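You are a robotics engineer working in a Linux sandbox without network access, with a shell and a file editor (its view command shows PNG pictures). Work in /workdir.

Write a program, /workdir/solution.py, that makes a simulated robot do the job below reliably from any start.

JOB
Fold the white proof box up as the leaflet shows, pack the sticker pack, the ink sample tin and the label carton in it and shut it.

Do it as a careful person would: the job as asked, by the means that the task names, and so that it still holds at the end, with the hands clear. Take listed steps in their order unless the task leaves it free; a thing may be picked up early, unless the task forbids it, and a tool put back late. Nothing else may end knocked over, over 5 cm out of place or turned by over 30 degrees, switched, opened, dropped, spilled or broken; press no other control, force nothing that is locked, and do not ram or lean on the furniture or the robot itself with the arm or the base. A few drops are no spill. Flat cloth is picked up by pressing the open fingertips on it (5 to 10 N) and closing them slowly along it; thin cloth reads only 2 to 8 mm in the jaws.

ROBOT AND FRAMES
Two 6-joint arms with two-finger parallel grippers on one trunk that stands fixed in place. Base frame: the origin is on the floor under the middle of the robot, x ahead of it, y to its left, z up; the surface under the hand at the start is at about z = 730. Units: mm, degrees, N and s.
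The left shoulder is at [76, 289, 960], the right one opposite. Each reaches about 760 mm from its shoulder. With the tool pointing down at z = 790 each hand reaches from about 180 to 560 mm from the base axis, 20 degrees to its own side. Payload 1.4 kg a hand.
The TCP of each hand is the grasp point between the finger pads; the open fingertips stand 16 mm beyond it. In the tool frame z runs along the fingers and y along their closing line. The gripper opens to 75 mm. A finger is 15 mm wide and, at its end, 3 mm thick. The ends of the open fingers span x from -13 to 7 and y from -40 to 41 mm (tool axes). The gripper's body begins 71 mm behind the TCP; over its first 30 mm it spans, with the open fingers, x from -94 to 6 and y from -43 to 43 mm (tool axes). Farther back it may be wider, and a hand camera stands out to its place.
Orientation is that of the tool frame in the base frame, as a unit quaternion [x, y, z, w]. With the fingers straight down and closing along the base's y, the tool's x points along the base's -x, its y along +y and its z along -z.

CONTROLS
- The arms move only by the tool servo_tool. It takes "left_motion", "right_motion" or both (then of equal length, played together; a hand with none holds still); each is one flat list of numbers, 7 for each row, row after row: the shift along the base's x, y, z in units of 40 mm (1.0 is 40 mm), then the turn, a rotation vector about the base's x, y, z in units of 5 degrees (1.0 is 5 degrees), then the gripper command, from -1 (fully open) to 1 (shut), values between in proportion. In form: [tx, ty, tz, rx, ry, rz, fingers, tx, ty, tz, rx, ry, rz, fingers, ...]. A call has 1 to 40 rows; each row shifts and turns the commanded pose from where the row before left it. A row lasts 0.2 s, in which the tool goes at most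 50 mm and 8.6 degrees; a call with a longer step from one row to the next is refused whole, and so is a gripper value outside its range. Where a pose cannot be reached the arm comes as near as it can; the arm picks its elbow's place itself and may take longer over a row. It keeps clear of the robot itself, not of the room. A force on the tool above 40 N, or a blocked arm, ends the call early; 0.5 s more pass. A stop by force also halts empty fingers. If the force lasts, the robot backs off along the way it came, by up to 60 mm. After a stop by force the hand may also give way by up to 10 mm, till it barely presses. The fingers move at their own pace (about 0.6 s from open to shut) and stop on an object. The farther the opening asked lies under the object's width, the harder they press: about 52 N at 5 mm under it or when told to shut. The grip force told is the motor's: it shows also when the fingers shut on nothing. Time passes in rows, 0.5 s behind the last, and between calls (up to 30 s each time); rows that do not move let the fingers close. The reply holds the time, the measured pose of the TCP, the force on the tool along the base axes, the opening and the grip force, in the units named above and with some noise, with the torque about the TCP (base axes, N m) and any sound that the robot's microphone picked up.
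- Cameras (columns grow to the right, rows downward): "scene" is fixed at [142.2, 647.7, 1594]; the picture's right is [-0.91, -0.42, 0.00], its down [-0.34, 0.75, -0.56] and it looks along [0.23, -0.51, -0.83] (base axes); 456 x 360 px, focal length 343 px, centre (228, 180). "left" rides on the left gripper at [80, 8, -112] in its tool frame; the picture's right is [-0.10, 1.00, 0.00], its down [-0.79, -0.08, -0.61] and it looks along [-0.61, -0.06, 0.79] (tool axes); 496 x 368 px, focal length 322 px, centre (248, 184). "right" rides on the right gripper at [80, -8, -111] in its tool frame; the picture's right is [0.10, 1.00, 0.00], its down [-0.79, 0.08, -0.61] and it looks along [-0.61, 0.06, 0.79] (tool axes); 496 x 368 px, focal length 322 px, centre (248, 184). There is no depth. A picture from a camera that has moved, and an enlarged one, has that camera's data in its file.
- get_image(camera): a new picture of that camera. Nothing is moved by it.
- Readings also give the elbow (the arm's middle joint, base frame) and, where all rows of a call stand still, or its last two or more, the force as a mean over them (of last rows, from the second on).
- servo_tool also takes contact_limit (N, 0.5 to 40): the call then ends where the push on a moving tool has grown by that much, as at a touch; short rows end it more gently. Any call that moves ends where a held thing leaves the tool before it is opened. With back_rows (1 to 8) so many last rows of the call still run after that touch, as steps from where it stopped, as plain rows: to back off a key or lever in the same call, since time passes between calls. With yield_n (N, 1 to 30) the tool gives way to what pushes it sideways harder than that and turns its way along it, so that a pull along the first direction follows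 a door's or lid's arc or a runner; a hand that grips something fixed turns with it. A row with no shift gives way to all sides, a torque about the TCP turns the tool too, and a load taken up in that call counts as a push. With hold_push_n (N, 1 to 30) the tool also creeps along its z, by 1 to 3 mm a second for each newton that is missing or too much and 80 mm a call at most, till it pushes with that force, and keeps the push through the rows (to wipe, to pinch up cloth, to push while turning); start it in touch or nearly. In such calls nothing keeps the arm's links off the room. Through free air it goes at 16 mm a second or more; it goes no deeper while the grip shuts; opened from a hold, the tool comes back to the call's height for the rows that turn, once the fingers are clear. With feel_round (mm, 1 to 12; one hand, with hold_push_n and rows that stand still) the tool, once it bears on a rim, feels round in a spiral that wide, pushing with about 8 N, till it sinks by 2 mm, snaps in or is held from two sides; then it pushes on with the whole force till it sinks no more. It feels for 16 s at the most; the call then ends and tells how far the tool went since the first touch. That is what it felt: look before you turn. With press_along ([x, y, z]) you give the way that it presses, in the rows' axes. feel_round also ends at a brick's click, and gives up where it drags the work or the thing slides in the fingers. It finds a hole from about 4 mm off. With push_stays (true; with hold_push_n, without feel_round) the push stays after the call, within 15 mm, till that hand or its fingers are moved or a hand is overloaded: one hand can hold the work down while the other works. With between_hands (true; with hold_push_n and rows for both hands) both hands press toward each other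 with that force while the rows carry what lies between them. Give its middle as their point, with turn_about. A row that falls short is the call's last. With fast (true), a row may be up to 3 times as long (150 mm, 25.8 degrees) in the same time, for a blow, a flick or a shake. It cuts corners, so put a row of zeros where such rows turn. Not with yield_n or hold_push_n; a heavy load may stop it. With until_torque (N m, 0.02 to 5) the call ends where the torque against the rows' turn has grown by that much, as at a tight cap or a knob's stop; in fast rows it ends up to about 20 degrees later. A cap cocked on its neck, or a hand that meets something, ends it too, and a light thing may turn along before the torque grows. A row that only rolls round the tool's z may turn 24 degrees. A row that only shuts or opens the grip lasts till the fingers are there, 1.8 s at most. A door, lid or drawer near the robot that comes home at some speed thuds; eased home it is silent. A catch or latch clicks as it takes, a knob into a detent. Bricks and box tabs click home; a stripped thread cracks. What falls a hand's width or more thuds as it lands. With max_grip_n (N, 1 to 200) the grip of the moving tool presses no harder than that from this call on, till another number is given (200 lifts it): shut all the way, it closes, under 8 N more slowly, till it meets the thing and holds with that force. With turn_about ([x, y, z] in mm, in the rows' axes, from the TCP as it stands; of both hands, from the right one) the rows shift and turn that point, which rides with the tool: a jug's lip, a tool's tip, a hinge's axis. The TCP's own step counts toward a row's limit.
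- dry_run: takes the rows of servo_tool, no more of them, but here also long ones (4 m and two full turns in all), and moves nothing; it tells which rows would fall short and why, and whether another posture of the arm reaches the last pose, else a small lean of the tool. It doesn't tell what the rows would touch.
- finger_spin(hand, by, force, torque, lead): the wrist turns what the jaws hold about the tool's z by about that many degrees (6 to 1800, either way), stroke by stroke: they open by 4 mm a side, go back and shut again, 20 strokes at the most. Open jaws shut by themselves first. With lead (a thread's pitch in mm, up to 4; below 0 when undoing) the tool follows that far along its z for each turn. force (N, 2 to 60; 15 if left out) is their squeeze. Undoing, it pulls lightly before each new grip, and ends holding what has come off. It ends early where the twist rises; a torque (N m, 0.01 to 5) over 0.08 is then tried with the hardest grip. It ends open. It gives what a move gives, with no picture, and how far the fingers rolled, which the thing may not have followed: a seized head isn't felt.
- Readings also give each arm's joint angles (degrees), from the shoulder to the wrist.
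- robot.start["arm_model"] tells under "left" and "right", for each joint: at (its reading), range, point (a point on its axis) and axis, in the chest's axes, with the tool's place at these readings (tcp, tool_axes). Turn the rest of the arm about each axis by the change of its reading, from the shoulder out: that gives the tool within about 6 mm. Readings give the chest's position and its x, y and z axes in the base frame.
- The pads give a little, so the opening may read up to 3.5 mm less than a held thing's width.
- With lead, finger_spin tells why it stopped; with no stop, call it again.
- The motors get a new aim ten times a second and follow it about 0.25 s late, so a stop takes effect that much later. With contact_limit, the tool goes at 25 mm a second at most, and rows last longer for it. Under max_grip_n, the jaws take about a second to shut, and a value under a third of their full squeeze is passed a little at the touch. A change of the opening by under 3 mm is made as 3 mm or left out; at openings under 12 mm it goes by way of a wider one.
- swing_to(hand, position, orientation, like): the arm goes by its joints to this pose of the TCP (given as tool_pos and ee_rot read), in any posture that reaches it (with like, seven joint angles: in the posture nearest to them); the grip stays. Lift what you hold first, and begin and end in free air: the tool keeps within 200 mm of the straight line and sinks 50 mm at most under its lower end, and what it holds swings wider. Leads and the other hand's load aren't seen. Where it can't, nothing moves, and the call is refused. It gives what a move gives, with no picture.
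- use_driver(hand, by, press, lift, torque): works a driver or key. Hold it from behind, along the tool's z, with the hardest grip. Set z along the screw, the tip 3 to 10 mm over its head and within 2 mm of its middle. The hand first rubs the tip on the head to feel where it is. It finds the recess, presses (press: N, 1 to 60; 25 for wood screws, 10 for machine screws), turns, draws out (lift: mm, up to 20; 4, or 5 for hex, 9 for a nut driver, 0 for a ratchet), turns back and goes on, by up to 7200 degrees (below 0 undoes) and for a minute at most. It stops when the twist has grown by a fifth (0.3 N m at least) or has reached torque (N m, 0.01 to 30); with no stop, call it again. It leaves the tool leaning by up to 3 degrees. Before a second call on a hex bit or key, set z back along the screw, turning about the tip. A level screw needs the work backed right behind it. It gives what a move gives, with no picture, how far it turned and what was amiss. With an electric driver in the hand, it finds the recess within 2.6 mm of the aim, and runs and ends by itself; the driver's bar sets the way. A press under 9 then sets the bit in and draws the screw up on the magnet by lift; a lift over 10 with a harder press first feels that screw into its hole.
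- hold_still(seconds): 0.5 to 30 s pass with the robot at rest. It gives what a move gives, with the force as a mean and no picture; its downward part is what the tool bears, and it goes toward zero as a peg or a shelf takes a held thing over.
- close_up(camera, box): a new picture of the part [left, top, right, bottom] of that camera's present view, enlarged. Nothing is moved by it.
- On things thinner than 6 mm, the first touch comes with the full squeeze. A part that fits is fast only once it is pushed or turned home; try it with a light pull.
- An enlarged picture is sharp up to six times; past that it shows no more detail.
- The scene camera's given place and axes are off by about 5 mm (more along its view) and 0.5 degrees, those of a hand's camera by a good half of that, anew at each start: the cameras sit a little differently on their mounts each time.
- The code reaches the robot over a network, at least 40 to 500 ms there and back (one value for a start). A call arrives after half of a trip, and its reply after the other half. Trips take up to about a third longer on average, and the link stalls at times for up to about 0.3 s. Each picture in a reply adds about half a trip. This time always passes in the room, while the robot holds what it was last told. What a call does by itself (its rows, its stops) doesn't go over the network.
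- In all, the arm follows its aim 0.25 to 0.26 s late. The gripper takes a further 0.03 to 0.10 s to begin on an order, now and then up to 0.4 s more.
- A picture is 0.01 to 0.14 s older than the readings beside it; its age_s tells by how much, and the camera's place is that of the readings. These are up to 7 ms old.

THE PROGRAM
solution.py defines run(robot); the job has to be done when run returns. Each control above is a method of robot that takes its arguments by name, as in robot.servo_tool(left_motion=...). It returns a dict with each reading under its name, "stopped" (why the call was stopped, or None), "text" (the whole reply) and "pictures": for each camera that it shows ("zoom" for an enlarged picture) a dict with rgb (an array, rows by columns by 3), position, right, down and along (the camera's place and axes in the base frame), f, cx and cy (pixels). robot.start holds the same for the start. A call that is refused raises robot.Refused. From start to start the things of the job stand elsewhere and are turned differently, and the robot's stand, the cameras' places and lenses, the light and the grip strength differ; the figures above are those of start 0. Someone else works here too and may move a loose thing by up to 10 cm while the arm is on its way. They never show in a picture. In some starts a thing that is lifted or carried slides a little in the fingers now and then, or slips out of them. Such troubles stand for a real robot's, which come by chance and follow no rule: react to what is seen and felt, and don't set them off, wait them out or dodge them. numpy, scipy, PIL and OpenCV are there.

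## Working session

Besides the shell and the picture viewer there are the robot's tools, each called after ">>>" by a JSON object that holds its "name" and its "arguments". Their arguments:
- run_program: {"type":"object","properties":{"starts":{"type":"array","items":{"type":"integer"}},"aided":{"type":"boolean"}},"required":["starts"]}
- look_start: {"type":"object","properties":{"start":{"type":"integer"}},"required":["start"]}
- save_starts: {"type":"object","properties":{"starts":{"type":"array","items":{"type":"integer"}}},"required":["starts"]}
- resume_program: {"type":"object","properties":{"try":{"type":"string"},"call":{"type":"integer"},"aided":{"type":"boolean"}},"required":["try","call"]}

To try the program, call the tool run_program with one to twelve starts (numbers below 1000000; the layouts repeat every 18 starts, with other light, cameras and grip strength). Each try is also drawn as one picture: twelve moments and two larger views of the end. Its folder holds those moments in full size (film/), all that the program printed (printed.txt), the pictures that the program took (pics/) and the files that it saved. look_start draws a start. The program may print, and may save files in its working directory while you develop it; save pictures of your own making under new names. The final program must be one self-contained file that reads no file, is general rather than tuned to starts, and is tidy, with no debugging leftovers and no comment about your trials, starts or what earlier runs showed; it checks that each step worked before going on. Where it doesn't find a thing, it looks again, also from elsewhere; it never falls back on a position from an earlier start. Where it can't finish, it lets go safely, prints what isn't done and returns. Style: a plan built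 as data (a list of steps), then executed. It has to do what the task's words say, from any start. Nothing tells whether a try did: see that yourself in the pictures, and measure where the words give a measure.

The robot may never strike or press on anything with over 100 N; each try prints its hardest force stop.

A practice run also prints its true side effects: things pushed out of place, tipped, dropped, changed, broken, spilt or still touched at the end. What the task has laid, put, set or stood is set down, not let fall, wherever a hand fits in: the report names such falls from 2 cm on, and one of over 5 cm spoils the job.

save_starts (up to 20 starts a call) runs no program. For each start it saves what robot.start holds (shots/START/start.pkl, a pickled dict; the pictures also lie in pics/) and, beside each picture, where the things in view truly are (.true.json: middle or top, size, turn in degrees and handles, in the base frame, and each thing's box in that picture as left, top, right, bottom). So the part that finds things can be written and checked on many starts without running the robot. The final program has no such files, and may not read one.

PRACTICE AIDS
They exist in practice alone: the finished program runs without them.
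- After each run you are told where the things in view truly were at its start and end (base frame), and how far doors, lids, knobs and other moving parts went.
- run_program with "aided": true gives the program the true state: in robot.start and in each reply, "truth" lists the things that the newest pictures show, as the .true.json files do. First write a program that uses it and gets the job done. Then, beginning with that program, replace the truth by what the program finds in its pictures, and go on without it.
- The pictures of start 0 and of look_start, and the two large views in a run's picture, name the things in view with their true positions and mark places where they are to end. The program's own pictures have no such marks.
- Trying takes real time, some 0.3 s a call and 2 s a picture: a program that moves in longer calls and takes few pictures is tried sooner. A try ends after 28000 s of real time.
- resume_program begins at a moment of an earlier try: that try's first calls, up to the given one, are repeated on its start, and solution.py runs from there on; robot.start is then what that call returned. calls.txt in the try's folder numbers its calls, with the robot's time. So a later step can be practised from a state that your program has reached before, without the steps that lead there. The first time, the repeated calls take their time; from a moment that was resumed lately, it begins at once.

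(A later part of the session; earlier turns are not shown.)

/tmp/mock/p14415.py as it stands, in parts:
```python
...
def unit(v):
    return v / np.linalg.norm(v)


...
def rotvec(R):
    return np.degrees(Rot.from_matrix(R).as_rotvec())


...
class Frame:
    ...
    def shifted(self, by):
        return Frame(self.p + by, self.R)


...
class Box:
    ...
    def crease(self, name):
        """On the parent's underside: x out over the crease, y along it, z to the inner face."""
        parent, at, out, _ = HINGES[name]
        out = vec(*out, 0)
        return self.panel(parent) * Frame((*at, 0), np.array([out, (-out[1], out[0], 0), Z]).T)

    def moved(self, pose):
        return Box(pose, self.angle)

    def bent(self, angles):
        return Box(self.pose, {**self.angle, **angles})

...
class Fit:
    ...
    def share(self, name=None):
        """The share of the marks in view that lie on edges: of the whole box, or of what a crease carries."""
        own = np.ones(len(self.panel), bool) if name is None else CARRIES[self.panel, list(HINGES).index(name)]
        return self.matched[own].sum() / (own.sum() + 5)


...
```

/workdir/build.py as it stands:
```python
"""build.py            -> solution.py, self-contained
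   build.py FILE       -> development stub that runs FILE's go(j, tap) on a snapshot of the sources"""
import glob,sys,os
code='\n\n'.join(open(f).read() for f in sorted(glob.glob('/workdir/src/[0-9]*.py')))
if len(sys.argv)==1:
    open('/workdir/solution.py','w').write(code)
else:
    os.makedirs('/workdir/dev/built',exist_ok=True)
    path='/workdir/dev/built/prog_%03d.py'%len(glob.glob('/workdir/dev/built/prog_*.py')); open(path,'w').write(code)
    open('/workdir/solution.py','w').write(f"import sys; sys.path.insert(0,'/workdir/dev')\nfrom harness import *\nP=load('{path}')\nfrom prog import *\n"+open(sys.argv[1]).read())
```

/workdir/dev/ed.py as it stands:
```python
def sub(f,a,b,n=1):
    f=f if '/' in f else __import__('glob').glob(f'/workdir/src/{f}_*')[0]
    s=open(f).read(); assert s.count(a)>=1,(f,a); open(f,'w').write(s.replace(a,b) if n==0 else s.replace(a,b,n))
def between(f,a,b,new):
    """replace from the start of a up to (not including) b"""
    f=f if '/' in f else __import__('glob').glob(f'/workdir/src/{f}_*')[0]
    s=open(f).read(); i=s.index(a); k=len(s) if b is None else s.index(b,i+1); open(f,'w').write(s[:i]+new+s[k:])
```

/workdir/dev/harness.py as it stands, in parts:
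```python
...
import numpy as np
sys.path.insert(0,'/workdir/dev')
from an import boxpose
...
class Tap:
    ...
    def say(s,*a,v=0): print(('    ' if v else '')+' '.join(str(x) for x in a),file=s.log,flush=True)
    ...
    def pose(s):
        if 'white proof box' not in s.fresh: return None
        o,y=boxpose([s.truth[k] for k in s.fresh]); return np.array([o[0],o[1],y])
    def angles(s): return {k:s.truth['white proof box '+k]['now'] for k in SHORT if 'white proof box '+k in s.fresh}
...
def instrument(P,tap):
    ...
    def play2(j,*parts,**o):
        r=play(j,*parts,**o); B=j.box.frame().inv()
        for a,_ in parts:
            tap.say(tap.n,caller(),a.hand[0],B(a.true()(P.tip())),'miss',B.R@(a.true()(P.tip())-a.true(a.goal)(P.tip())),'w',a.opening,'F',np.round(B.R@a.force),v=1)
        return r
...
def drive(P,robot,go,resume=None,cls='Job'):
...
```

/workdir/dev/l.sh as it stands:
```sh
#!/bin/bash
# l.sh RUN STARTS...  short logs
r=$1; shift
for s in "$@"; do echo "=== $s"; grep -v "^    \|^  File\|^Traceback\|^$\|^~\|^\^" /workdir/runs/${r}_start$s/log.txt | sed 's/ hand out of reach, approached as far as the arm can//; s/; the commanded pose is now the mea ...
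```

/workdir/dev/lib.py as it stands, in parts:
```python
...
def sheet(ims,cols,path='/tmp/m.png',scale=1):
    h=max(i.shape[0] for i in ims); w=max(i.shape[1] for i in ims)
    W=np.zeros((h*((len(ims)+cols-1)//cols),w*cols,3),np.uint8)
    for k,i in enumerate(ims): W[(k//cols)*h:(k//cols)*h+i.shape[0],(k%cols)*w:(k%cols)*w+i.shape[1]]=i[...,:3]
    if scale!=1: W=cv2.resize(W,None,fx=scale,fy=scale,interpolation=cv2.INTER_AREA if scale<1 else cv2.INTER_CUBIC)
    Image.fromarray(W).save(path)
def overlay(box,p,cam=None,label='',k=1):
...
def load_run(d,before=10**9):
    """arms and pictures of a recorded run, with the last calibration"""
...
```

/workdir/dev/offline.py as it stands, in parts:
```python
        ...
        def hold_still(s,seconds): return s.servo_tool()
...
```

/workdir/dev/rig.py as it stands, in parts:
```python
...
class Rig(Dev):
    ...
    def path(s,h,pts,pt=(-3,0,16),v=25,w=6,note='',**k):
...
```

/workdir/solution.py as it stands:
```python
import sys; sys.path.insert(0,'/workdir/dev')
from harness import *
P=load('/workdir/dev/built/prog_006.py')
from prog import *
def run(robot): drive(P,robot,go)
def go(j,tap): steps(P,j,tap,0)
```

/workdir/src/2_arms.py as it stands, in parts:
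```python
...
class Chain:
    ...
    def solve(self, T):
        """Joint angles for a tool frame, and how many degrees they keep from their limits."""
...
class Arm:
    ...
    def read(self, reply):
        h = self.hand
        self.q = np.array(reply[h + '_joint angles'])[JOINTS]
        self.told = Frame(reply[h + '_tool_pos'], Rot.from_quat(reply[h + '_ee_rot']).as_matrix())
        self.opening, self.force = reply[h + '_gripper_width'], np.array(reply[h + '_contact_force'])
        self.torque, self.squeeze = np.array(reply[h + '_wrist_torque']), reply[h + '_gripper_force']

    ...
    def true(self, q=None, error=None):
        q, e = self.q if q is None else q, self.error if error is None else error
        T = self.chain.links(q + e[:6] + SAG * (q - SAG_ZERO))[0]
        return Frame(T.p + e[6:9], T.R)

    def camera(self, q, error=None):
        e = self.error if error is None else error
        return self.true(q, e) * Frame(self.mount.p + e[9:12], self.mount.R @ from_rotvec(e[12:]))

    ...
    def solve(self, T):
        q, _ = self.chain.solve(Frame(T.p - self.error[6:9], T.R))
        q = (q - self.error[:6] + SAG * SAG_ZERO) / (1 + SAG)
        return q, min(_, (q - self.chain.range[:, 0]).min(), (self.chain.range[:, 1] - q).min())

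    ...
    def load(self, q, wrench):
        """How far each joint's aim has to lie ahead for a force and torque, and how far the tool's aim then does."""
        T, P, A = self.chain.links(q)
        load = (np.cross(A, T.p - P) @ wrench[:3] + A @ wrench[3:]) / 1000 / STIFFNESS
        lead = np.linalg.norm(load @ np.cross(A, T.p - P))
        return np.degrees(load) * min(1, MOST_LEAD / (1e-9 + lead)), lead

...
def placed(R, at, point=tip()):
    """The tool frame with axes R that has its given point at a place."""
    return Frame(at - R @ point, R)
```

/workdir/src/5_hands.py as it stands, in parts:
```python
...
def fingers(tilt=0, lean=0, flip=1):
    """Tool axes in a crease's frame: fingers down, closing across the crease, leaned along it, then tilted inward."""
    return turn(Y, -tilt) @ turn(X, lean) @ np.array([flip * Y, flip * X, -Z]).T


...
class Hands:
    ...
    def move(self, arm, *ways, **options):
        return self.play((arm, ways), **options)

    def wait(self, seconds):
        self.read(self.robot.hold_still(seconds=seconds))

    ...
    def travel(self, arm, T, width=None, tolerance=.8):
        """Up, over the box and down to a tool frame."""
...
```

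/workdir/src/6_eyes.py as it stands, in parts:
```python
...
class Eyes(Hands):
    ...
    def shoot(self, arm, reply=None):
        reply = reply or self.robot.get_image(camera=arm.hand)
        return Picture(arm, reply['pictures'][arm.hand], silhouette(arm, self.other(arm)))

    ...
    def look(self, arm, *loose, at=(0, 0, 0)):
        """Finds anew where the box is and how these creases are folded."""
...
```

```bash
cd /workdir; cat > dev/v.sh <<'E'
#!/bin/bash
# v.sh RUN START FROM TO  verbose lines by call number
awk -v a=$3 -v b=$4 '{n=($1=="!!")?$2:$1} n+0>=a && n+0<=b' /workdir/runs/$1_start$2/log.txt | grep -v "travel<view" | sed 's/<[a-z_]*//; s/  */ /g; s/\[ /[/g; s/; the commanded pose is now the measured one//' | cut -c1-150
E
chmod +x dev/v.sh; dev/v.sh 077 13 127 136; echo; dev/v.sh 077 13 146 156; echo;  dev/v.sh 077 13 164 173; echo 11; dev/v.sh 077 11 119 128;  dev/v.sh 077 11 200 212; echo IW; dev/v.sh 077 11 549 558; dev/v.sh 077 11 640 652
```

```text
 128 travel l [116.8 -1.4 15.5] miss [0.5 -1.4 3.2] w 65.9 F [1. -1. 1.]
 129 settle l [116.9 0.2 12.1] miss [0.6 0.2 -0.2] w 65.9 F [-0. -0. 1.]
 130 ratchet l [112.2 4.6 -7.5] miss [-4.1 4.6 -7.8] w 65.9 F [3. -2. 24.]
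 131 ratchet l [105.5 2.3 -7.8] miss [-6.3 2.3 -8.3] w 57.0 F [4. -1. 24.]
 132 ratchet l [99.4 3.5 1.1] miss [-11.2 3.5 -9.7] w 33.9 F [3. -1. 12.]
 !! 133 ratchet stopped in row 8 (left hand): the arm was blocked (hand on something outside)
 133 ratchet l [92.6 3.5 12.3] miss [0. 0. 0.] w 34.6 F [0. -0. 1.]
 135 ratchet l [103.3 2.2 56.5] miss [-9.8 2.2 -11.2] w 59.5 F [-1. 0. -1.]

 146 settle l [109.7 41.3 6.6] miss [-6.5 1.4 -9.7] w 65.6 F [-2. 1. 1.]
 147 settle l [113.9 40.6 11.3] miss [-2.3 0.7 -4.9] w 65.6 F [5. 0. -2.]
 148 settle l [116.5 40.3 15.6] miss [0.3 0.3 -0.7] w 65.6 F [3. -1. -1.]
 149 ratchet l [113.7 43.3 -5.9] miss [-2.5 3.3 -6.2] w 65.6 F [1. 1. 21.]
 150 ratchet l [107.5 43.8 -7.1] miss [-4.3 3.8 -7.6] w 56.3 F [5. 0. 20.]
 151 ratchet l [96.9 45. 1.6] miss [-13.4 5. -9.1] w 34.2 F [2. 0. 9.]
 152 ratchet l [80.9 45.1 2.9] miss [-18.9 5.1 -19.9] w 33.9 F [3. 0. 8.]
 154 ratchet l [112.3 40.7 74.5] miss [-0.5 0.8 6.8] w 58.9 F [1. -1. -1.]

 164 travel l [111.1 -2. 8.3] miss [-5.1 -2. -9. ] w 65.0 F [1. -0. 2.]
 165 settle l [104.7 3.6 9.5] miss [-11.5 3.7 -7.8] w 65.0 F [-5. 1. 1.]
 166 settle l [99.1 7.6 7.2] miss [-17. 7.6 -10.1] w 65.0 F [-0. 0. 1.]
 167 settle l [97.7 8.2 6.6] miss [-18.4 8.2 -10.7] w 65.0 F [-1. 0. 2.]
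 168 ratchet l [97.4 6.9 -4.1] miss [-18.8 6.9 -4.4] w 64.6 F [-4. -1. 29.]
 169 ratchet l [107.4 7.2 -6.1] miss [-4.2 7.3 -6.6] w 35.8 F [2. 0. 27.]
 170 ratchet l [104.9 6. 1. ] miss [-1.6 6. -8.5] w 34.9 F [5. -1. 17.]
 171 ratchet l [100.2 5.5 4. ] miss [0.8 5.5 -14.4] w 34.6 F [1. -2. 20.]
 173 ratchet l [93.9 12.6 55.7] miss [-19.1 12.6 -12. ] w 59.2 F [-0. -1. -1.]
11
 120 travel l [117.4 -0.7 13.5] miss [1.2 -0.7 1.2] w 65.6 F [1. -0. 0.]
 121 settle l [116.5 -0.3 11.5] miss [0.2 -0.2 -0.8] w 65.6 F [0. 1. 1.]
 122 ratchet l [113.6 0.6 -9.6] miss [-2.6 0.7 -9.9] w 65.5 F [3. -3. 23.]
 123 ratchet l [106.6 0.4 -10.6] miss [-5.2 0.4 -11.1] w 57.2 F [5. -2. 23.]
 124 ratchet l [97.9 1.4 0.5] miss [-12.8 1.4 -10.3] w 35.1 F [3. -1. 10.]
 125 ratchet l [91.6 0.4 7.4] miss [-8.4 0.4 -15.8] w 34.6 F [3. -2. 12.]
 127 ratchet l [113.8 4.7 65.1] miss [0.6 4.7 -2.6] w 59.6 F [4. -5. -0.]
 202 travel l [110.8 -1.7 17.7] miss [-5.1 -1.6 -3.3] w 64.8 F [-0. 1. 1.]
 203 settle l [113.3 0.8 17.2] miss [-2.6 0.8 -3.8] w 64.8 F [-0. 1. -0.]
 204 settle l [114.3 0.9 15.3] miss [-1.6 0.9 -5.7] w 64.8 F [-0. -1. -1.]
 205 settle l [113.9 0.5 16.3] miss [-2. 0.5 -4.7] w 64.8 F [5. -4. -2.]
 206 ratchet l [112.8 1. -9.1] miss [-3.1 1. -9.4] w 64.7 F [-2. 1. 20.]
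 207 ratchet l [107.3 0.3 -9.1] miss [-4. 0.4 -9.7] w 58.1 F [8. -4. 19.]
 208 ratchet l [99.2 0.4 2.4] miss [-11.9 0.5 -8.6] w 46.0 F [5. -3. 9.]
 209 ratchet l [91.3 -0.8 11.9] miss [-9. -0.7 -11.6] w 45.3 F [4. -1. 10.]
 211 ratchet l [118.4 1.6 74.5] miss [-0. 1.6 6.2] w 70.3 F [-0. -0. -1.]
IW
 549 travel r [-33. -482.2 184.2] miss [-1.3 -2.8 0.2] w 0.0 F [0. 0. -1.]
 551 travel l [-15.4 -167.4 13.7] miss [-0.4 -0.7 0.9] w 63.4 F [0. -0. 1.]
 552 ratchet l [-20.3 -163.7 -7.5] miss [-5.3 3.2 -8.3] w 63.2 F [-0. -0. 22.]
 553 ratchet l [-22.1 -159.1 -8.8] miss [-7.1 3.3 -9.9] w 57.4 F [2. -7. 23.]
 554 ratchet l [-21.4 -154.7 2.8] miss [-6.4 7.9 -8.6] w 43.3 F [-1. -3. 12.]
 555 ratchet l [-27.7 -147.4 5.5] miss [-12.7 10.1 -13.5] w 31.9 F [-4. -2. 18.]
 557 ratchet l [-16.4 -162.1 64.4] miss [-1.4 0.8 -1.1] w 57.0 F [-1. 0. -2.]
 641 travel l [-16.2 -166.6 18. ] miss [-1.2 -0.4 2.1] w 63.5 F [-1. 0. -0.]
 642 settle l [-16.7 -165.1 14.3] miss [-1.7 1.1 -1.5] w 63.5 F [-0. -1. 1.]
 643 settle l [-15.3 -165.4 14. ] miss [-0.3 0.9 -1.9] w 63.5 F [-0. 1. 1.]
 644 settle l [-15.7 -165.2 14.1] miss [-0.7 1. -1.8] w 63.5 F [-2. 1. 1.]
 645 ratchet l [-17.8 -162.1 -7.4] miss [-2.8 4.8 -11.3] w 63.2 F [1. -2. 20.]
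 646 ratchet l [-18.8 -157.2 -8.2] miss [-3.8 5.2 -12.1] w 58.9 F [3. -7. 22.]
 647 ratchet l [-17.4 -151.5 3.5] miss [-2.4 10.9 -10.7] w 42.8 F [3. -3. 10.]
 648 ratchet l [-16.4 -145.4 5.9] miss [-1.4 11.5 -15.9] w 31.8 F [2. -1. 11.]
 650 ratchet l [-16.7 -158.1 69. ] miss [-1.7 2.1 0.7] w 56.8 F [-0. 1. -2.]
```

```bash
cd /workdir; python3 - <<'E'
import sys; sys.path.insert(0,'/workdir/dev')
from ed import *
sub('dev/harness.py',"'F',np.round(B.R@a.force),v=1)","'F',np.round(B.R@a.force),'dq',a.q-a.goal,v=1)")
sub('dev/v.sh','cut -c1-150','cut -c1-${W:-150}')
E
cat > dev/x_flex.py <<'E'
def run(robot): drive(P,robot,go,resume=('077_start13',118))
def go(j,tap):
    a=j.left; out=[]
    r=j.robot.hold_still(seconds=.5); tap.say('truth in hold_still',len(r.get('truth',[])))
    for name,along,flip in (('right side',-60,1),('right side',0,1),('right side',60,-1),('inner wall',0,-1),('left side',-70,1),('right lid wing',0,1)):
        C=j.box.crease(name); w=60
        T=lambda z,t=0: C*placed(fingers(t,0,flip),vec(-45,along,z),tip(-flip,w))
        if a.solve(T(2))[1]<1: tap.say('no',name); continue
        j.travel(a,T(16),w); tap.say(name,along,flip,a.goal)
        for f in (None,2,8,14,20,26,32,20,8):
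            if f: j.move(a,Way(T(2),push=[(tip(),-f*Z)],speed=8))
            j.wait(.5); j.shoot(a); out.append((len(tap.rec)-1,name,along,f,a.q.copy(),a.goal.copy(),a.force.copy(),a.torque.copy()))
        j.move(a,Way(T(2),rows=2),Way(T(40))); j.look(a)
        pickle.dump(out,open('flex.pkl','wb'))
E
python3 build.py dev/x_flex.py
```

```text
(no output)
```

>>> {"name": "resume_program", "arguments": {"try": "077_start13", "call": 118, "aided": true}}

```text
start 13: the program ran to its end; ended at 352 s after 209 calls; force stops 0; side effects: none; picture: runs/078_start13/film.png
truly, at the start (base frame, mm): white proof box middle [362.0, 59.0, 731.0], turned -11.0 degrees; sticker pack middle [306.0, -268.0, 749.0], turned -82.0 degrees; white proof box inside top [362.0, 61.0, 733.0], turned -11.0 degrees; ink sample tin middle [394.0, -265.0, 753.0], turned -85.0 degrees; label carton middle [483.0, -249.0, 752.0], turned -89.0 degrees; white proof box left side middle [247.0, 81.0, 731.0], turned to 0.0 degrees (shut 90.0, open 0.0); proofs board middle [398.0, -260.0, 737.0], turned -85.0 degrees; white proof box left front ear middle [226.0, -29.0, 731.0], turned to -0.0 degrees (shut 90.0, open 0.0); white proof box front wall middle [340.0, -51.0, 731.0], turned to -0.0 degrees (shut 90.0, open 0.0); white proof box inner wall middle [330.0, -106.0, 731.0], turned to -0.0 degrees (shut 90.0, open 0.0); white proof box wall top middle [335.0, -79.0, 731.0], turned to -0.0 degrees (shut 90.0, open 0.0); white proof box left back ear middle [269.0, 190.0, 731.0], turned to 0.0 degrees (shut 90.0, open 0.0); white proof box back wall middle [383.0, 169.0, 731.0], turned to -0.0 degrees (shut 90.0, open 0.0); white proof box right side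 middle [476.0, 37.0, 731.0], turned to 0.0 degrees (shut 90.0, open 0.0); white proof box right front ear middle [455.0, -74.0, 731.0], turned to -0.0 degrees (shut 90.0, open 0.0); white proof box right back ear middle [497.0, 146.0, 731.0], turned to 0.0 degrees (shut 90.0, open 0.0)
truly, at the end (base frame, mm): white proof box middle [362.0, 59.0, 732.0], turned -11.0 degrees; sticker pack middle [306.0, -268.0, 749.0], turned -82.0 degrees; white proof box inside top [362.0, 61.0, 733.0], turned -11.0 degrees; ink sample tin middle [394.0, -265.0, 753.0], turned -85.0 degrees; label carton middle [483.0, -249.0, 752.0], turned -89.0 degrees; white proof box back wall middle [383.0, 169.0, 732.0], turned to -0.0 degrees (shut 90.0, open 0.0); white proof box left back ear middle [268.0, 191.0, 732.0], turned to 0.0 degrees (shut 90.0, open 0.0); white proof box left side middle [247.0, 81.0, 732.0], turned to 0.0 degrees (shut 90.0, open 0.0); proofs board middle [398.0, -260.0, 737.0], turned -85.0 degrees; white proof box lid middle [403.0, 273.0, 731.0], turned to 0.0 degrees (shut 90.0, open 0.0); white proof box left lid wing middle [299.0, 297.0, 732.0], turned to 0.0 degrees (shut 90.0, open 0.0); white proof box right back ear middle [497.0, 146.0, 732.0], turned to 0.0 degrees (shut 90.0, open 0.0); white proof box right side middle [476.0, 37.0, 732.0], turned to 0.0 degrees (shut 90.0, open 0.0); white proof box front wall middle [340.0, -51.0, 732.0], turned to 0.0 degrees (shut 90.0, open 0.0); white proof box left front ear middle [226.0, -29.0, 732.0], turned to 0.0 degrees (shut 90.0, open 0.0); white proof box wall top middle [335.0, -78.0, 732.0], turned to -0.0 degrees (shut 90.0, open 0.0)
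truly, parts that move: white proof box left side turns from 90 (shut) to 0 (open) degrees: 0 at the start, 0 to 0 on the way, 0 at the end; white proof box left front ear turns from 90 (shut) to 0 (open) degrees: -0 at the start, -0 to -0 on the way, 0 at the end; white proof box front wall turns from 90 (shut) to 0 (open) degrees: -0 at the start, -0 to -0 on the way, 0 at the end; white proof box inner wall turns from 90 (shut) to 0 (open) degrees: -0 at the start, -0 to -0 on the way, 0 at the end; white proof box wall top turns from 90 (shut) to 0 (open) degrees: -0 at the start, -0 to -0 on the way, -0 at the end; white proof box left back ear turns from 90 (shut) to 0 (open) degrees: 0 at the start, 0 to 0 on the way, 0 at the end; white proof box back wall turns from 90 (shut) to 0 (open) degrees: -0 at the start, -0 to -0 on the way, -0 at the end; white proof box right side turns from 90 (shut) to 0 (open) degrees: 0 at the start, 0 to 0 on the way, 0 at the end
```

```bash
cd /workdir; head -2 runs/078_start13/log.txt | cut -c1-100; grep "^no\|Trace" runs/078_start13/log.txt; cat > /tmp/a.py <<'E'
exec(open('/workdir/dev/lib.py').read())
arms,rec,st=load_run('078_start13'); out=pickle.load(open('runs/078_start13/flex.pkl','rb')); a=arms['left']; ims=[]; D=[]
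np.set_printoptions(precision=1)
for i,name,along,f,q,goal,F,tq in out:
    x=rec[i]; p=x['p']; b=Box(x['pose']); 
    if f is None: print(name,along,goal,'R',np.hypot(*(a.true(goal).p-(76,289,0))[:2]).round()); last=None
    C0=a.camera(q)
    if last is not None: p.camera=C0*last
    fit=Fit(b,[p],pose=(0,0,0),camera=(8,1.5),reaches=(16,12,9,7,5,4,3,2,2)); C=fit.cameras[0]; last=C0.inv()*C
    T0=a.true(q); T=C*C0.inv()*T0; rad=unit((T0.p-(76,289,0))*(1,1,0)); A=np.array([rad,np.cross(Z,rad),Z])
    print('  ',f,'F%.0f'%F[2],'dq',q-goal,'read',A@(T0(tip())-a.true(goal)(tip())),'flex',A@(T(tip())-T0(tip())),'rot',A@rotvec(T.R@T0.R.T),'z%.1f'%(T(tip())[2]-730),'s%.2f'%fit.share(),int(fit.matched.sum()))
    if f==26: ims.append(overlay(b,p,C))
sheet(ims,3,scale=.7)
E
python3 /tmp/a.py | sed 's/  */ /g; s/\[ /[/g'
```

```text
truth in hold_still 16
    120 travel<go l [ 76.3 -59.8  14.2] miss [-0.2  0.2 -1.8] w 59.5 F [0. 1. 1.] dq [-0.  -0.   0.5
right side -60 [45.2 63.6 56. 58.6 89. -55.2] R 455.0
 None F-0 dq [-0. 0.2 -0.2 0.2 -0. -0.2] read [-0.2 0.3 -0.5] flex [-0.3 -1.2 0.2] rot [0.6 -0.5 0.2] z15.8 s0.90 87
 2 F0 dq [0.1 -0.1 0.4 -0.3 -0.1 -0.2] read [-0.4 -0.9 -1.1] flex [-0.9 0.2 0.4] rot [0.8 -0.5 0.4] z1.3 s0.83 65
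 8 F8 dq [0.1 0.1 0.3 -0.3 -0.3 -0.2] read [-0.7 -1.5 -2.4] flex [-0.8 0.8 1.7] rot [1. -0.5 0.4] z1.4 s0.86 66
 14 F14 dq [0.2 0.4 -0. -0.1 -0.4 -0.2] read [-1. -2.6 -3.6] flex [-0.6 2. 3. ] rot [1.2 -0.6 0.5] z1.4 s0.86 69
 20 F20 dq [-0. 0.5 0.1 -0.1 -0.6 -0.3] read [-1.9 -1.5 -4.9] flex [0.3 0.8 4.3] rot [1.3 -0.8 0.4] z1.4 s0.85 68
 26 F25 dq [0.1 1. -0.5 0.4 -0.8 -0.3] read [-2.6 -2.9 -6.5] flex [0.8 2.3 6. ] rot [1.4 -1. 0.5] z1.5 s0.87 71
 32 F28 dq [0.2 0.9 -0. 0.2 -0.9 -0.3] read [-4.3 -4. -7.7] flex [2.5 3.3 7.1] rot [1.4 -1.2 0.5] z1.4 s0.85 67
 20 F19 dq [0.1 0.8 -0.4 0.3 -0.7 -0.3] read [-2. -2.7 -5.3] flex [0. 2.1 4.9] rot [1.3 -0.8 0.5] z1.6 s0.86 70
 8 F7 dq [-0. 0.4 -0.1 0.2 -0.6 -0.4] read [-1.6 -1.5 -3.2] flex [-0.4 1. 3.1] rot [1.3 -0.7 0.5] z1.8 s0.86 70
right side 0 [38.9 55.7 71.8 50.8 89. -61.4] R 428.0
 None F1 dq [0.1 0. 0.1 -0.3 0.1 -0. ] read [0.8 -0.3 -0.7] flex [1.1 -0.5 -0.7] rot [0.4 -0.3 0.3] z14.7 s0.84 81
 2 F3 dq [0.2 0.1 0.3 0.1 -0.1 -0.1] read [-2.8 -1.5 -2.1] flex [1.4 0.4 0.4] rot [0.5 -0.7 0.4] z0.3 s0.84 76
 8 F9 dq [0.1 0.2 0.4 -0. -0.3 -0. ] read [-3.5 -1.3 -3.3] flex [2.1 0.2 1.6] rot [0.7 -0.8 0.2] z0.3 s0.84 76
 14 F15 dq [0.1 0.3 0.4 -0.1 -0.4 -0.1] read [-3.4 -1.6 -4.2] flex [1.9 0.5 2.5] rot [0.8 -0.8 0.3] z0.3 s0.84 76
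 20 F21 dq [0.1 0.4 0.5 -0.2 -0.5 -0.1] read [-4. -1.9 -5.3] flex [2.5 0.8 3.7] rot [0.9 -0.9 0.2] z0.4 s0.84 76
 26 F26 dq [0.2 0.6 0.7 -0.1 -0.6 -0.1] read [-6.5 -2.8 -7.5] flex [5. 1.6 5.8] rot [1. -1.3 0.3] z0.3 s0.85 78
 32 F29 dq [0.1 1. 1.2 -0.5 -0.6 -0.2] read [-9.5 -1.8 -12.3] flex [8.1 0.5 10.6] rot [1. -2. 0.1] z0.3 s0.85 78
 20 F20 dq [0.2 0.9 -0.3 0.6 -0.3 -0.2] read [-4.3 -2. -5.8] flex [2.7 0.8 4. ] rot [0.9 -1. 0.3] z0.2 s0.84 76
 8 F10 dq [0.2 0.5 -0.2 0.5 -0.1 -0.2] read [-2.9 -1.4 -3.1] flex [1.3 0.4 1.4] rot [0.7 -0.7 0.3] z0.3 s0.84 76
right side 60 [21.5 45.9 90.8 41.7 89. 101.2] R 409.0
 None F0 dq [-0.1 0.2 0. 0.1 0.1 0.1] read [-1.2 0.8 -1.7] flex [1.4 0.5 0.3] rot [0. -0.6 0.1] z14.6 s0.90 45
 2 F0 dq [-0.1 -0.2 0.2 0.7 0.4 0.1] read [-3.5 1.5 0.6] flex [1.2 0.8 0.4] rot [0. -0.6 0.2] z2.9 s0.86 36
 8 F8 dq [-0.1 0.3 0.3 0.7 0.8 0.1] read [-6.3 2.5 -3.5] flex [2.1 0.5 1.2] rot [0.1 -0.8 0.2] z-0.4 s0.86 32
 14 F12 dq [-0.1 0.5 0.2 1. 0.9 -0. ] read [-7.8 2.6 -4.7] flex [3.7 0.9 1.9] rot [0.1 -1.2 0.3] z-0.8 s0.87 33
 20 F18 dq [-0.1 0.6 0.4 0.8 0.9 -0.2] read [-8.8 2.5 -6. ] flex [4.8 1.2 3. ] rot [0.2 -1.5 0.4] z-1.0 s0.87 33
 26 F24 dq [-0.1 0.7 0.7 0.8 1. -0.2] read [-11.3 2.6 -7.8] flex [7.5 1.5 4.3] rot [0.3 -1.8 0.4] z-1.5 s0.87 33
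 32 F26 dq [-0.2 0.7 0.8 0.7 1. -0.3] read [-11.7 3.3 -8.2] flex [7.8 1. 4.6] rot [0.2 -1.9 0.4] z-1.6 s0.87 33
 20 F18 dq [-0.2 0.6 0.4 0.9 0.8 -0.3] read [-9.3 2.9 -6. ] flex [5.2 0.1 3.4] rot [0.2 -1.6 0.3] z-0.6 s0.87 33
 8 F7 dq [-0.3 0.4 0.3 0.8 0.4 -0.4] read [-7.3 2.5 -4. ] flex [2.9 -0.5 2.3] rot [0.1 -1.2 0.2] z0.3 s0.87 33
inner wall 0 [50.1 59.6 64.1 54.3 88.7 39.7] R 434.0
 None F0 dq [-0.1 0. 0.4 -0.3 -0.1 -0. ] read [-1.1 0.4 -1.7] flex [-0.3 -0.7 -1.3] rot [0.3 -0. -0. ] z12.9 s0.92 65
 2 F4 dq [-0.1 0.2 -0.3 0.7 0.1 -0. ] read [-1.8 1. -0. ] flex [-0.6 0.3 -1.5] rot [0.2 -0. 0.1] z0.4 s0.91 59
 8 F9 dq [-0.2 0.5 -0.6 0.8 0. -0. ] read [-1.6 1.5 -1.1] flex [-0.9 -0.2 -0.5] rot [0.1 -0. -0. ] z0.3 s0.92 60
 14 F15 dq [-0.2 0.6 -0.5 0.7 0. -0.1] read [-2.2 1.5 -2.3] flex [-0.3 -0.3 0.6] rot [0.1 -0.2 0.1] z0.3 s0.92 60
 20 F21 dq [-0.2 0.7 -0.4 0.6 0. -0.1] read [-2.8 1.5 -3.4] flex [0.3 -0.2 1.8] rot [0.1 -0.3 0.1] z0.3 s0.91 59
 26 F26 dq [-0.1 0.9 -0.3 0.7 0. -0.1] read [-4.6 0.5 -5.2] flex [2.1 0.7 3.5] rot [0.2 -0.6 0.2] z0.3 s0.92 60
 32 F29 dq [-0.1 1.5 -0.2 0.7 0. -0. ] read [-7.5 0.2 -9.9] flex [5.3 1.4 8.2] rot [0.1 -1.3 0.1] z0.1 s0.92 58
 20 F20 dq [-0.2 1.1 -1. 1.2 -0.1 -0.1] read [-3.3 1.1 -3.9] flex [1.1 0.6 2. ] rot [-0.2 -0.6 0. ] z-0.0 s0.90 57
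 8 F10 dq [-0.1 0.4 -0.3 0.6 0. -0. ] read [-2.1 0.7 -1.5] flex [0. 1. -0.3] rot [-0.2 -0.3 -0. ] z0.1 s0.90 57
left side -70 [25.3 21.1 135.3 22.3 89. 104.8] R 262.0
 None F0 dq [0.2 0.1 0.2 -0.2 0.2 0. ] read [-1.4 -0.8 -1.3] flex [-0.1 3. 0.9] rot [0.3 -0.4 0.2] z15.6 s0.89 41
 2 F1 dq [0.1 0.3 -0.4 0.7 0.3 0. ] read [-1.3 -0. -0.8] flex [0.2 3. 1.8] rot [0.2 -0.4 0.2] z3.0 s0.85 28
 8 F9 dq [0. 0.6 -0.2 0.5 0.5 0. ] read [-3.3 0.8 -2.8] flex [-0.5 4. 2. ] rot [0.1 -0.5 0.1] z1.3 s0.76 25
 14 F11 dq [0.2 0.7 -0.2 0.8 0.6 0. ] read [-5. -0.2 -3.3] flex [0.7 6.6 2.8] rot [0.1 -0.7 0.2] z1.5 s0.77 26
 20 F15 dq [0.1 0.8 -0.1 0.8 0.7 0. ] read [-6.2 0.4 -4. ] flex [2.1 5.7 3.6] rot [0. -0.9 0.1] z1.5 s0.76 25
 26 F21 dq [0.3 0.8 0.1 0.8 0.8 0. ] read [-7.8 -0.5 -4.6] flex [3.7 6.7 4.1] rot [-0. -1.2 0.2] z1.5 s0.76 25
 32 F26 dq [0.3 1.1 0.2 0.9 0.8 0. ] read [-10.2 -1. -6.1] flex [6.3 7. 5.9] rot [0.1 -1.5 0.3] z1.8 s0.77 26
 20 F17 dq [0. 0.8 -0.2 0.8 0.7 -0.1] read [-5.5 1. -3.8] flex [1.9 4.8 4. ] rot [-0.2 -0.9 0.2] z2.3 s0.77 27
 8 F5 dq [0. 0.6 -0.2 0.8 0.5 0. ] read [-4.6 0.5 -2.8] flex [0.6 5.7 2.9] rot [-0.1 -0.7 0.1] z2.1 s0.76 25
right lid wing 0 [8.9 44. 94.8 39.6 88.6 -91.4] R 391.0
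 None F-1 dq [0. 0.4 0.2 -0.1 0.1 0.1] read [-2.3 0.5 -3. ] flex [1.6 -1.2 0.6] rot [0.1 -0.3 0.4] z11.5 s0.83 73
 2 F2 dq [0. -0.5 0.1 0.3 0.1 0.1] read [-0.1 0.4 2.9] flex [1.7 -1.1 1.4] rot [-0.2 -0.7 0.3] z4.2 s0.85 66
 8 F6 dq [0.1 0. 0.3 0.2 -0.5 0.1] read [-3.3 -1.9 -1.6] flex [2.2 -0.4 2.9] rot [-0.1 -1. 0.5] z1.1 s0.88 68
 14 F12 dq [0.2 0.1 0.4 0.1 -0.5 0.2] read [-4. -2.6 -2.6] flex [2.9 0.2 3.9] rot [-0. -1.2 0.5] z1.2 s0.86 66
 20 F17 dq [0.1 0.3 0.3 0.2 -0.5 0.1] read [-4.4 -1.8 -3.6] flex [3.3 -0.3 5. ] rot [0. -1.4 0.5] z1.2 s0.87 68
 26 F20 dq [0.2 0.5 0.5 0.6 -0.6 0.1] read [-8.4 -2.4 -5.6] flex [7.3 0.1 6.8] rot [0.1 -2. 0.4] z1.0 s0.83 65
 32 F27 dq [0.2 0.7 0.4 0.7 -0.6 0. ] read [-8.9 -2.3 -6.6] flex [7.7 -0.1 7.6] rot [0.1 -2.1 0.4] z0.8 s0.86 66
 20 F16 dq [0.2 0.5 -0. 0.8 -0.2 0. ] read [-5.6 -1.4 -3.7] flex [4.3 -0.9 4.8] rot [-0.1 -1.5 0.4] z0.9 s0.88 68
 8 F6 dq [0.2 0.3 -0.1 0.8 0. 0. ] read [-4. -0.9 -1.9] flex [2.8 -1.4 3. ] rot [-0.2 -1.3 0.3] z1.0 s0.87 66
```

View /tmp/m.png

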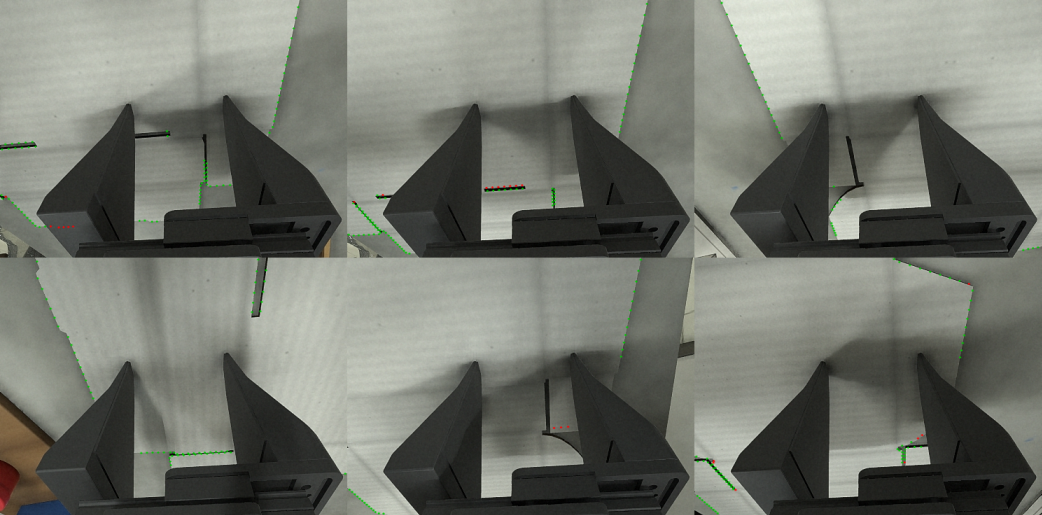

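```bash
cd /workdir; cat > dev/x_rat.py <<'E'
def run(robot): drive(P,robot,go,resume=('077_start13',118))
def probe(j,tap,a,C,flip,name,note,st):
    p=j.shoot(a); C0=a.camera(a.q); ta=tap.angles().get(name,-99)
    if st.get('last') is not None: p.camera=C0*st['last']
    tp=tap.pose(); b=j.box.moved(tp+j.gauge if tp is not None else j.box.pose).bent({name:ta})
    fit=Fit(b,[p],pose=(0,0,0),camera=(8,1.5),reaches=(16,12,9,7,5,4,3,2,2)); K=fit.cameras[0]; st['last']=C0.inv()*K
    T=b.crease(name).inv()*K*C0.inv()*a.true(); w=a.opening
    tap.say('  ',note,'a%.1f w%.1f sq%.0f F%.0f'%(ta,w,a.squeeze,a.force[2]),'in',T(tip(-flip,w))[[0,2]],'out',T(tip(flip,w))[[0,2]],'box',C.inv()(b.crease(name).p)[:2],'s%.2f'%fit.share())
def trial(j,tap,name,along,flip,t0,inner,outer,grip,seq):
    a=j.left; C,length=j.box.crease(name),HINGES[name][3]; span=length+8; st={}
    at=lambda w,tilt,z=2: C*placed(fingers(tilt,0,flip),vec(-8,along,z),tip(-flip,w))
    def way(w,tilt,ask,down,lift=0,pull=0,**k): return Way(at(w,tilt),ask,[(tip(-flip,w),-down*Z),(tip(flip,w),lift*Z-pull*C.R[:,0])],**k)
    tap.say(name,along,flip,'t0',t0,'in',inner,'out',outer,'grip',grip,j.box.pose,'%.0f'%j.box.angle[name])
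    j.travel(a,at(span+9,t0,16),span+9,tolerance=1.2)
    j.move(a,Way(at(span+9,t0,6),speed=12),way(span+9,-3,span+9,inner,-outer)); probe(j,tap,a,C,flip,name,'down',st)
    j.move(a,way(span,-3,span-22,inner,-outer,3,rows=6),max_grip_n=grip); probe(j,tap,a,C,flip,name,'pinch',st)
    for t,down,lift,pull in seq:
        j.move(a,way(span,t,span-22,down,lift,pull,rows=2),max_grip_n=grip); probe(j,tap,a,C,flip,name,f't{t}',st)
    j.move(a,Way(None,70,push=[(tip(),-10*Z)],rows=3),Way(at(70,4,4)),Way(at(70,4,40)),max_grip_n=45)
    T=C*placed(fingers(0,0,flip),vec(length-8,along,2)); j.travel(a,T.shifted(30*Z),0,tolerance=3); j.move(a,Way(T,speed=10),Way(T,push=[(tip(),-10*Z)]),Way(T,rows=2),Way(T.shifted(40*Z)))
    j.look(a,name)
def go(j,tap):
    base=((0,20,-2,4),(3,22,2,4),(6,21,2,4),(10,21,3,4))
    trial(j,tap,'right side',-40,-1,-3,18,6,14,base)
    trial(j,tap,'right side',-40,-1,-6,12,12,14,((0,18,-5,4),(3,22,0,4),(6,22,2,4),(10,22,3,4)))
    trial(j,tap,'right side',-40,-1,-6,14,10,8,((0,20,-3,0),(3,24,0,0),(6,24,2,0),(10,24,3,0)))
    trial(j,tap,'inner wall',-15,-1,-6,14,10,8,((0,20,-3,0),(3,24,0,0),(6,24,2,0),(10,24,3,0)))
E
python3 build.py dev/x_rat.py
```

```text
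(no output)
```

>>> {"name": "resume_program", "arguments": {"try": "077_start13", "call": 118, "aided": true}}

```text
start 13: the program ran to its end; ended at 279 s after 106 calls; force stops 0; side effects: none; picture: runs/079_start13/film.png
truly, at the start (base frame, mm): white proof box middle [362.0, 59.0, 731.0], turned -11.0 degrees; sticker pack middle [306.0, -268.0, 749.0], turned -82.0 degrees; white proof box inside top [362.0, 61.0, 733.0], turned -11.0 degrees; ink sample tin middle [394.0, -265.0, 753.0], turned -85.0 degrees; label carton middle [483.0, -249.0, 752.0], turned -89.0 degrees; white proof box left side middle [247.0, 81.0, 731.0], turned to 0.0 degrees (shut 90.0, open 0.0); proofs board middle [398.0, -260.0, 737.0], turned -85.0 degrees; white proof box left front ear middle [226.0, -29.0, 731.0], turned to -0.0 degrees (shut 90.0, open 0.0); white proof box front wall middle [340.0, -51.0, 731.0], turned to -0.0 degrees (shut 90.0, open 0.0); white proof box inner wall middle [330.0, -106.0, 731.0], turned to -0.0 degrees (shut 90.0, open 0.0); white proof box wall top middle [335.0, -79.0, 731.0], turned to -0.0 degrees (shut 90.0, open 0.0); white proof box left back ear middle [269.0, 190.0, 731.0], turned to 0.0 degrees (shut 90.0, open 0.0); white proof box back wall middle [383.0, 169.0, 731.0], turned to -0.0 degrees (shut 90.0, open 0.0); white proof box right side middle [476.0, 37.0, 731.0], turned to 0.0 degrees (shut 90.0, open 0.0); white proof box right front ear middle [455.0, -74.0, 731.0], turned to -0.0 degrees (shut 90.0, open 0.0); white proof box right back ear middle [497.0, 146.0, 731.0], turned to 0.0 degrees (shut 90.0, open 0.0)
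truly, at the end (base frame, mm): white proof box middle [362.0, 58.0, 732.0], turned -10.0 degrees; sticker pack middle [306.0, -268.0, 749.0], turned -82.0 degrees; white proof box inside top [363.0, 60.0, 733.0], turned -10.0 degrees; ink sample tin middle [394.0, -265.0, 753.0], turned -85.0 degrees; label carton middle [483.0, -249.0, 752.0], turned -89.0 degrees; white proof box back wall middle [383.0, 168.0, 731.0], turned to 0.0 degrees (shut 90.0, open 0.0); white proof box left back ear middle [268.0, 189.0, 732.0], turned to 0.0 degrees (shut 90.0, open 0.0); white proof box right back ear middle [497.0, 147.0, 732.0], turned to 0.1 degrees (shut 90.0, open 0.0); white proof box left side middle [248.0, 79.0, 732.0], turned to 0.0 degrees (shut 90.0, open 0.0); white proof box lid middle [402.0, 273.0, 731.0], turned to 0.0 degrees (shut 90.0, open 0.0); white proof box right side middle [477.0, 37.0, 732.0], turned to 0.7 degrees (shut 90.0, open 0.0); white proof box left lid wing middle [298.0, 295.0, 732.0], turned to 0.0 degrees (shut 90.0, open 0.0); proofs board middle [398.0, -260.0, 737.0], turned -85.0 degrees; white proof box right lid wing middle [507.0, 257.0, 732.0], turned to 0.0 degrees (shut 90.0, open 0.0); white proof box front wall middle [342.0, -52.0, 732.0], turned to -0.0 degrees (shut 90.0, open 0.0); white proof box left front ear middle [228.0, -31.0, 732.0], turned to 0.0 degrees (shut 90.0, open 0.0)
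truly, parts that move: white proof box left side turns from 90 (shut) to 0 (open) degrees: 0 at the start, 0 to 0 on the way, 0 at the end; white proof box left front ear turns from 90 (shut) to 0 (open) degrees: -0 at the start, -0 to -0 on the way, 0 at the end; white proof box front wall turns from 90 (shut) to 0 (open) degrees: -0 at the start, -0.1 to -0 on the way, -0 at the end; white proof box inner wall turns from 90 (shut) to 0 (open) degrees: -0 at the start, -0 to 6.9 on the way, 0 at the end; white proof box wall top turns from 90 (shut) to 0 (open) degrees: -0 at the start, -0 to 6.6 on the way, -0 at the end; white proof box left back ear turns from 90 (shut) to 0 (open) degrees: 0 at the start, 0 to 0 on the way, 0 at the end; white proof box back wall turns from 90 (shut) to 0 (open) degrees: -0 at the start, -0 to -0 on the way, 0 at the end; white proof box right side turns from 90 (shut) to 0 (open) degrees: 0 at the start, 0 to 15.8 on the way, 0.7 at the end
```

```bash
cd /workdir; dev/l.sh 079 13
```

```text
=== 13
right side -40 -1 t0 -3 in 18 out 6 grip 14 [352.2 57.2 -11.1] 0
 down a0.0 w65.6 sq0 F23 in [-9.6 2.3] out [56. -1.3] box [0. 0.1] s0.76
 pinch a0.7 w57.0 sq14 F21 in [-9.4 2.6] out [47.6 -0.4] box [1.1 0.2] s0.78
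 t0 a3.9 w57.0 sq14 F18 in [-9.4 2.5] out [47.6 2.4] box [1.1 0.1] s0.83
 t3 a7.6 w56.6 sq13 F17 in [-9.2 2.2] out [47.3 5.4] box [1.1 0.1] s0.81
 t6 a10.8 w56.6 sq12 F15 in [-9.2 2.1] out [47.1 8.3] box [1.1 0.1] s0.75
 t10 a15.7 w56.3 sq10 F14 in [-9. 2.2] out [46.4 12.2] box [0.6 0.3] s0.78
 p7 [351.8 58.4 -10.8] e[-0.5 1.2 0.2] s0.98
right side -40 -1 t0 -6 in 12 out 12 grip 14 [351.8 58.4 -10.8] -1
 down a0.0 w65.0 sq0 F23 in [-9.4 2.1] out [55.5 -1.7] box [ 0.6 -1.3] s0.82
 pinch a0.9 w56.6 sq14 F20 in [-9. 2.6] out [47.5 -0.2] box [ 2.1 -1.4] s0.85
 t0 a4.3 w56.6 sq13 F18 in [-9.1 2.7] out [47.5 2.9] box [ 1.8 -1.2] s0.81
 t3 a7.5 w56.3 sq13 F17 in [-8.9 2.3] out [47.3 5.3] box [ 1.8 -1.2] s0.76
 t6 a10.9 w56.3 sq12 F16 in [-8.9 2.2] out [47.1 8. ] box [ 1.8 -1.2] s0.74
 t10 a15.8 w56.0 sq11 F14 in [-8.8 2.7] out [46.3 12.7] box [ 1.8 -1.2] s0.79
 p15 [352.3 58.4 -10.6] e[0.1 1.2 0.2] s0.99
right side -40 -1 t0 -6 in 14 out 10 grip 8 [352.3 58.4 -10.6] -1
 down a0.2 w65.0 sq0 F25 in [-9.5 2.3] out [55.3 -1.5] box [ 0.1 -1.4] s0.77
 pinch a0.7 w56.6 sq10 F20 in [-9. 2.6] out [47.5 -0.5] box [ 1.9 -1.4] s0.78
 t0 a3.9 w56.6 sq11 F20 in [-8.9 2.2] out [47.7 2.2] box [ 1.9 -1.5] s0.83
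 t3 a7.7 w56.6 sq10 F21 in [-8.9 2.1] out [47.6 5.4] box [ 1.9 -1.5] s0.76
 t6 a10.8 w56.3 sq9 F20 in [-8.8 2. ] out [47.2 7.9] box [ 1.9 -1.5] s0.74
 t10 a15.4 w56.0 sq8 F18 in [-8.6 2. ] out [46.6 11.7] box [ 1.9 -1.5] s0.79
 p23 [353.7 57.5 -10.3] e[0.3 0.6 0.1] s0.98
inner wall -15 -1 t0 -6 in 14 out 10 grip 8 [353.7 57.5 -10.3] 0
 down a-0.0 w62.4 sq0 F24 in [-6.8 -2.7] out [55.5 -5.3] box [ 0.6 -0.4] s0.73
 pinch a0.1 w52.5 sq9 F22 in [-6.9 0.5] out [45.6 -2.1] box [ 2.3 -0.5] s0.90
 t0 a2.2 w52.2 sq8 F20 in [-6.7 0.2] out [45.5 0.3] box [ 2.3 -0.5] s0.87
 t3 a3.7 w52.2 sq6 F20 in [-6.8 -0.2] out [45.3 2.1] box [ 2.3 -0.5] s0.73
 t6 a5.1 w52.2 sq7 F19 in [-6.9 -0.6] out [45.1 4.1] box [ 2.3 -0.5] s0.74
 t10 a6.9 w51.8 sq6 F18 in [-6.8 -1.2] out [44.4 6.8] box [ 2.3 -0.5] s0.67
 p31 [352.8 57.2 -10.4] e[-0.2 0.7 0.2] s0.99
end 224 t279
```

```bash
cd /workdir; grep -n "lay\[" runs/077_start16/log.txt | head -3 | cut -c1-60; dev/v.sh 077 16 350 392 | grep "lay\|roll"; echo; dev/v.sh 077 9 480 530 | grep "lay\|roll"; echo;  dev/v.sh 077 11 268 330 | grep "lay\|roll"; echo; dev/v.sh 077 9 372 400 | grep -v settle; dev/v.sh 077 9 285 298
```

```text
171:  lay[40,-1] p45-46 t471 [329.  267.  -20.5] e[ 0.5 -0.1
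256:  lay[0,-1] p56-57 t680 [385.6 265.4 -23.6] e[0.3 0.8 0.
269:  lay[0,-1] p58-59 t720 [386.3 265.5 -23.5] e[0.8 0.8 0.
 358 roll l [-87.2 22.7 15. ] miss [6.8 2.6 3.9] w 2.2 F [-1. -2. 4.]
 359 roll l [-74.4 23.9 11.7] miss [10.1 3.9 3.1] w 2.2 F [1. 0. 12.]
 361 roll l [-94.4 22. 66.2] miss [-0.8 1.9 4.7] w 30.1 F [2. -0. -2.]
 375 lay l [-87.5 -6.7 0.7] miss [-11.2 -6.8 -2. ] w 74.6 F [1. 0. 19.]
 376 lay l [-62.2 -6.4 7.9] miss [-10.5 -6.4 -3.7] w 30.4 F [0. 0. 23.]
 378 lay l [-74.6 0.4 72. ] miss [1.6 0.3 4.8] w 74.6 F [1. 0. -1.]
 392 lay l [-85.5 -4.1 1. ] miss [-9.2 -4.1 -1.7] w 74.8 F [-1. -0. 18.]

 505 roll l [-81.4 -33.7 22.6] miss [12.7 6.3 11.4] w 2.1 F [-1. 1. 6.]
 506 roll l [-60.4 -33.8 22.5] miss [25. 6.2 13.1] w 2.1 F [2. 1. 10.]
 508 roll l [-93.5 -36.6 70.1] miss [0.2 3.4 8.6] w 30.0 F [1. 0. -2.]
 523 lay l [-91.7 -48.7 1.4] miss [-15.3 -8.7 -1.3] w 74.5 F [-1. -2. 17.]
 524 lay l [-63.2 -50.6 8.7] miss [-11.4 -10.6 -3. ] w 31.1 F [-7. -1. 17.]
 526 lay l [-76. -42.4 72. ] miss [0.3 -2.4 4.8] w 75.0 F [-0. 0. -2.]

 274 lay l [76.5 -38.2 -4.5] miss [-3.2 1.8 -7.1] w 74.9 F [2. -2. 17.]
 !! 275 lay stopped in row 21 (left hand): the held thing left the tool
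 275 lay l [62.5 -40.7 15.3] miss [0. 0. 0.] w 31.0 F [0. 2. 3.]
 277 lay l [69.3 -36.2 54.7] miss [-10.4 3.8 -12.5] w 75.0 F [-0. -1. -1.]
 291 lay l [76.7 -41. -4.3] miss [0.4 -1. -6.9] w 74.9 F [-1. 1. 15.]
 292 lay l [49.9 -43.3 2.3] miss [-1.8 -3.3 -9.3] w 30.4 F [1. -1. 19.]
 294 lay l [80.2 -39.3 73.5] miss [3.9 0.8 6.3] w 74.5 F [0. 0. -1.]
 !! 308 lay stopped in row 9 (left hand): the force on the tool passed its limit at 40 N (the readings are from after the stop)
 308 lay l [77.2 -42. -0.2] miss [0. 0. 0.] w 75.0 F [-1. 0. 0.]
 309 lay l [49. -41.5 0.9] miss [-2.7 -1.5 -10.8] w 31.8 F [2. -1. 20.]
 311 lay l [75. -37.4 64.6] miss [-1.3 2.6 -2.6] w 74.6 F [0. -2. -2.]
 325 lay l [74.8 -38.7 -3.9] miss [-1.6 1.3 -6.6] w 74.8 F [1. -1. 18.]
 326 lay l [47.4 -37.7 0.7] miss [-4.3 2.3 -10.9] w 31.0 F [3. -3. 18.]
 328 lay l [78.5 -37.7 70.9] miss [2.2 2.3 3.7] w 74.8 F [1. -2. -1.]

 379 travel l [-111.2 -17.7 25.8] miss [3.5 2.3 -3.7] w 62.6 F [0. 1. 1.]
 383 ratchet l [-125.5 -28.7 -2.3] miss [-10.7 -8.7 -2.7] w 62.4 F [-2. 0. 22.]
 384 ratchet l [-113.8 -28.4 -2.4] miss [-3.6 -8.4 -3. ] w 43.0 F [-5. -2. 20.]
 385 ratchet l [-93.1 -24.7 8. ] miss [12. -4.7 -1. ] w 38.0 F [-5. 0. 10.]
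 386 ratchet l [-84.2 -24.4 18.8] miss [14.2 -4.4 1.4] w 38.0 F [-4. -0. 12.]
 388 ratchet l [-110.3 -19.3 73.3] miss [4.5 0.7 5.4] w 63.0 F [-0. -1. -1.]
 398 travel l [109.2 3.9 73.2] miss [10.4 3.9 2.1] w 26.0 F [-2. -1. 1.]
 291 travel l [100.9 39. 50.7] miss [-4.8 -1. -3.9] w 57.3 F [-1. 0. 1.]
 292 settle l [101.2 39.6 49.7] miss [-4.5 -0.4 -4.9] w 57.3 F [0. -0. 1.]
 293 settle l [102. 38.2 50. ] miss [-3.7 -1.8 -4.7] w 57.3 F [3. 2. -2.]
 294 settle l [104.8 40.1 52.1] miss [-1. 0.1 -2.5] w 57.3 F [-1. 0. -1.]
 295 roll l [91.1 43.9 21.7] miss [-3. 3.9 10.5] w 2.1 F [-3. -3. 4.]
 296 roll l [78.9 46. 8.8] miss [-4.3 6. 1.7] w 3.1 F [-0. -0. 11.]
 298 roll l [95.6 41. 70.7] miss [2.1 1. 9.2] w 30.0 F [-1. 0. -2.]
```

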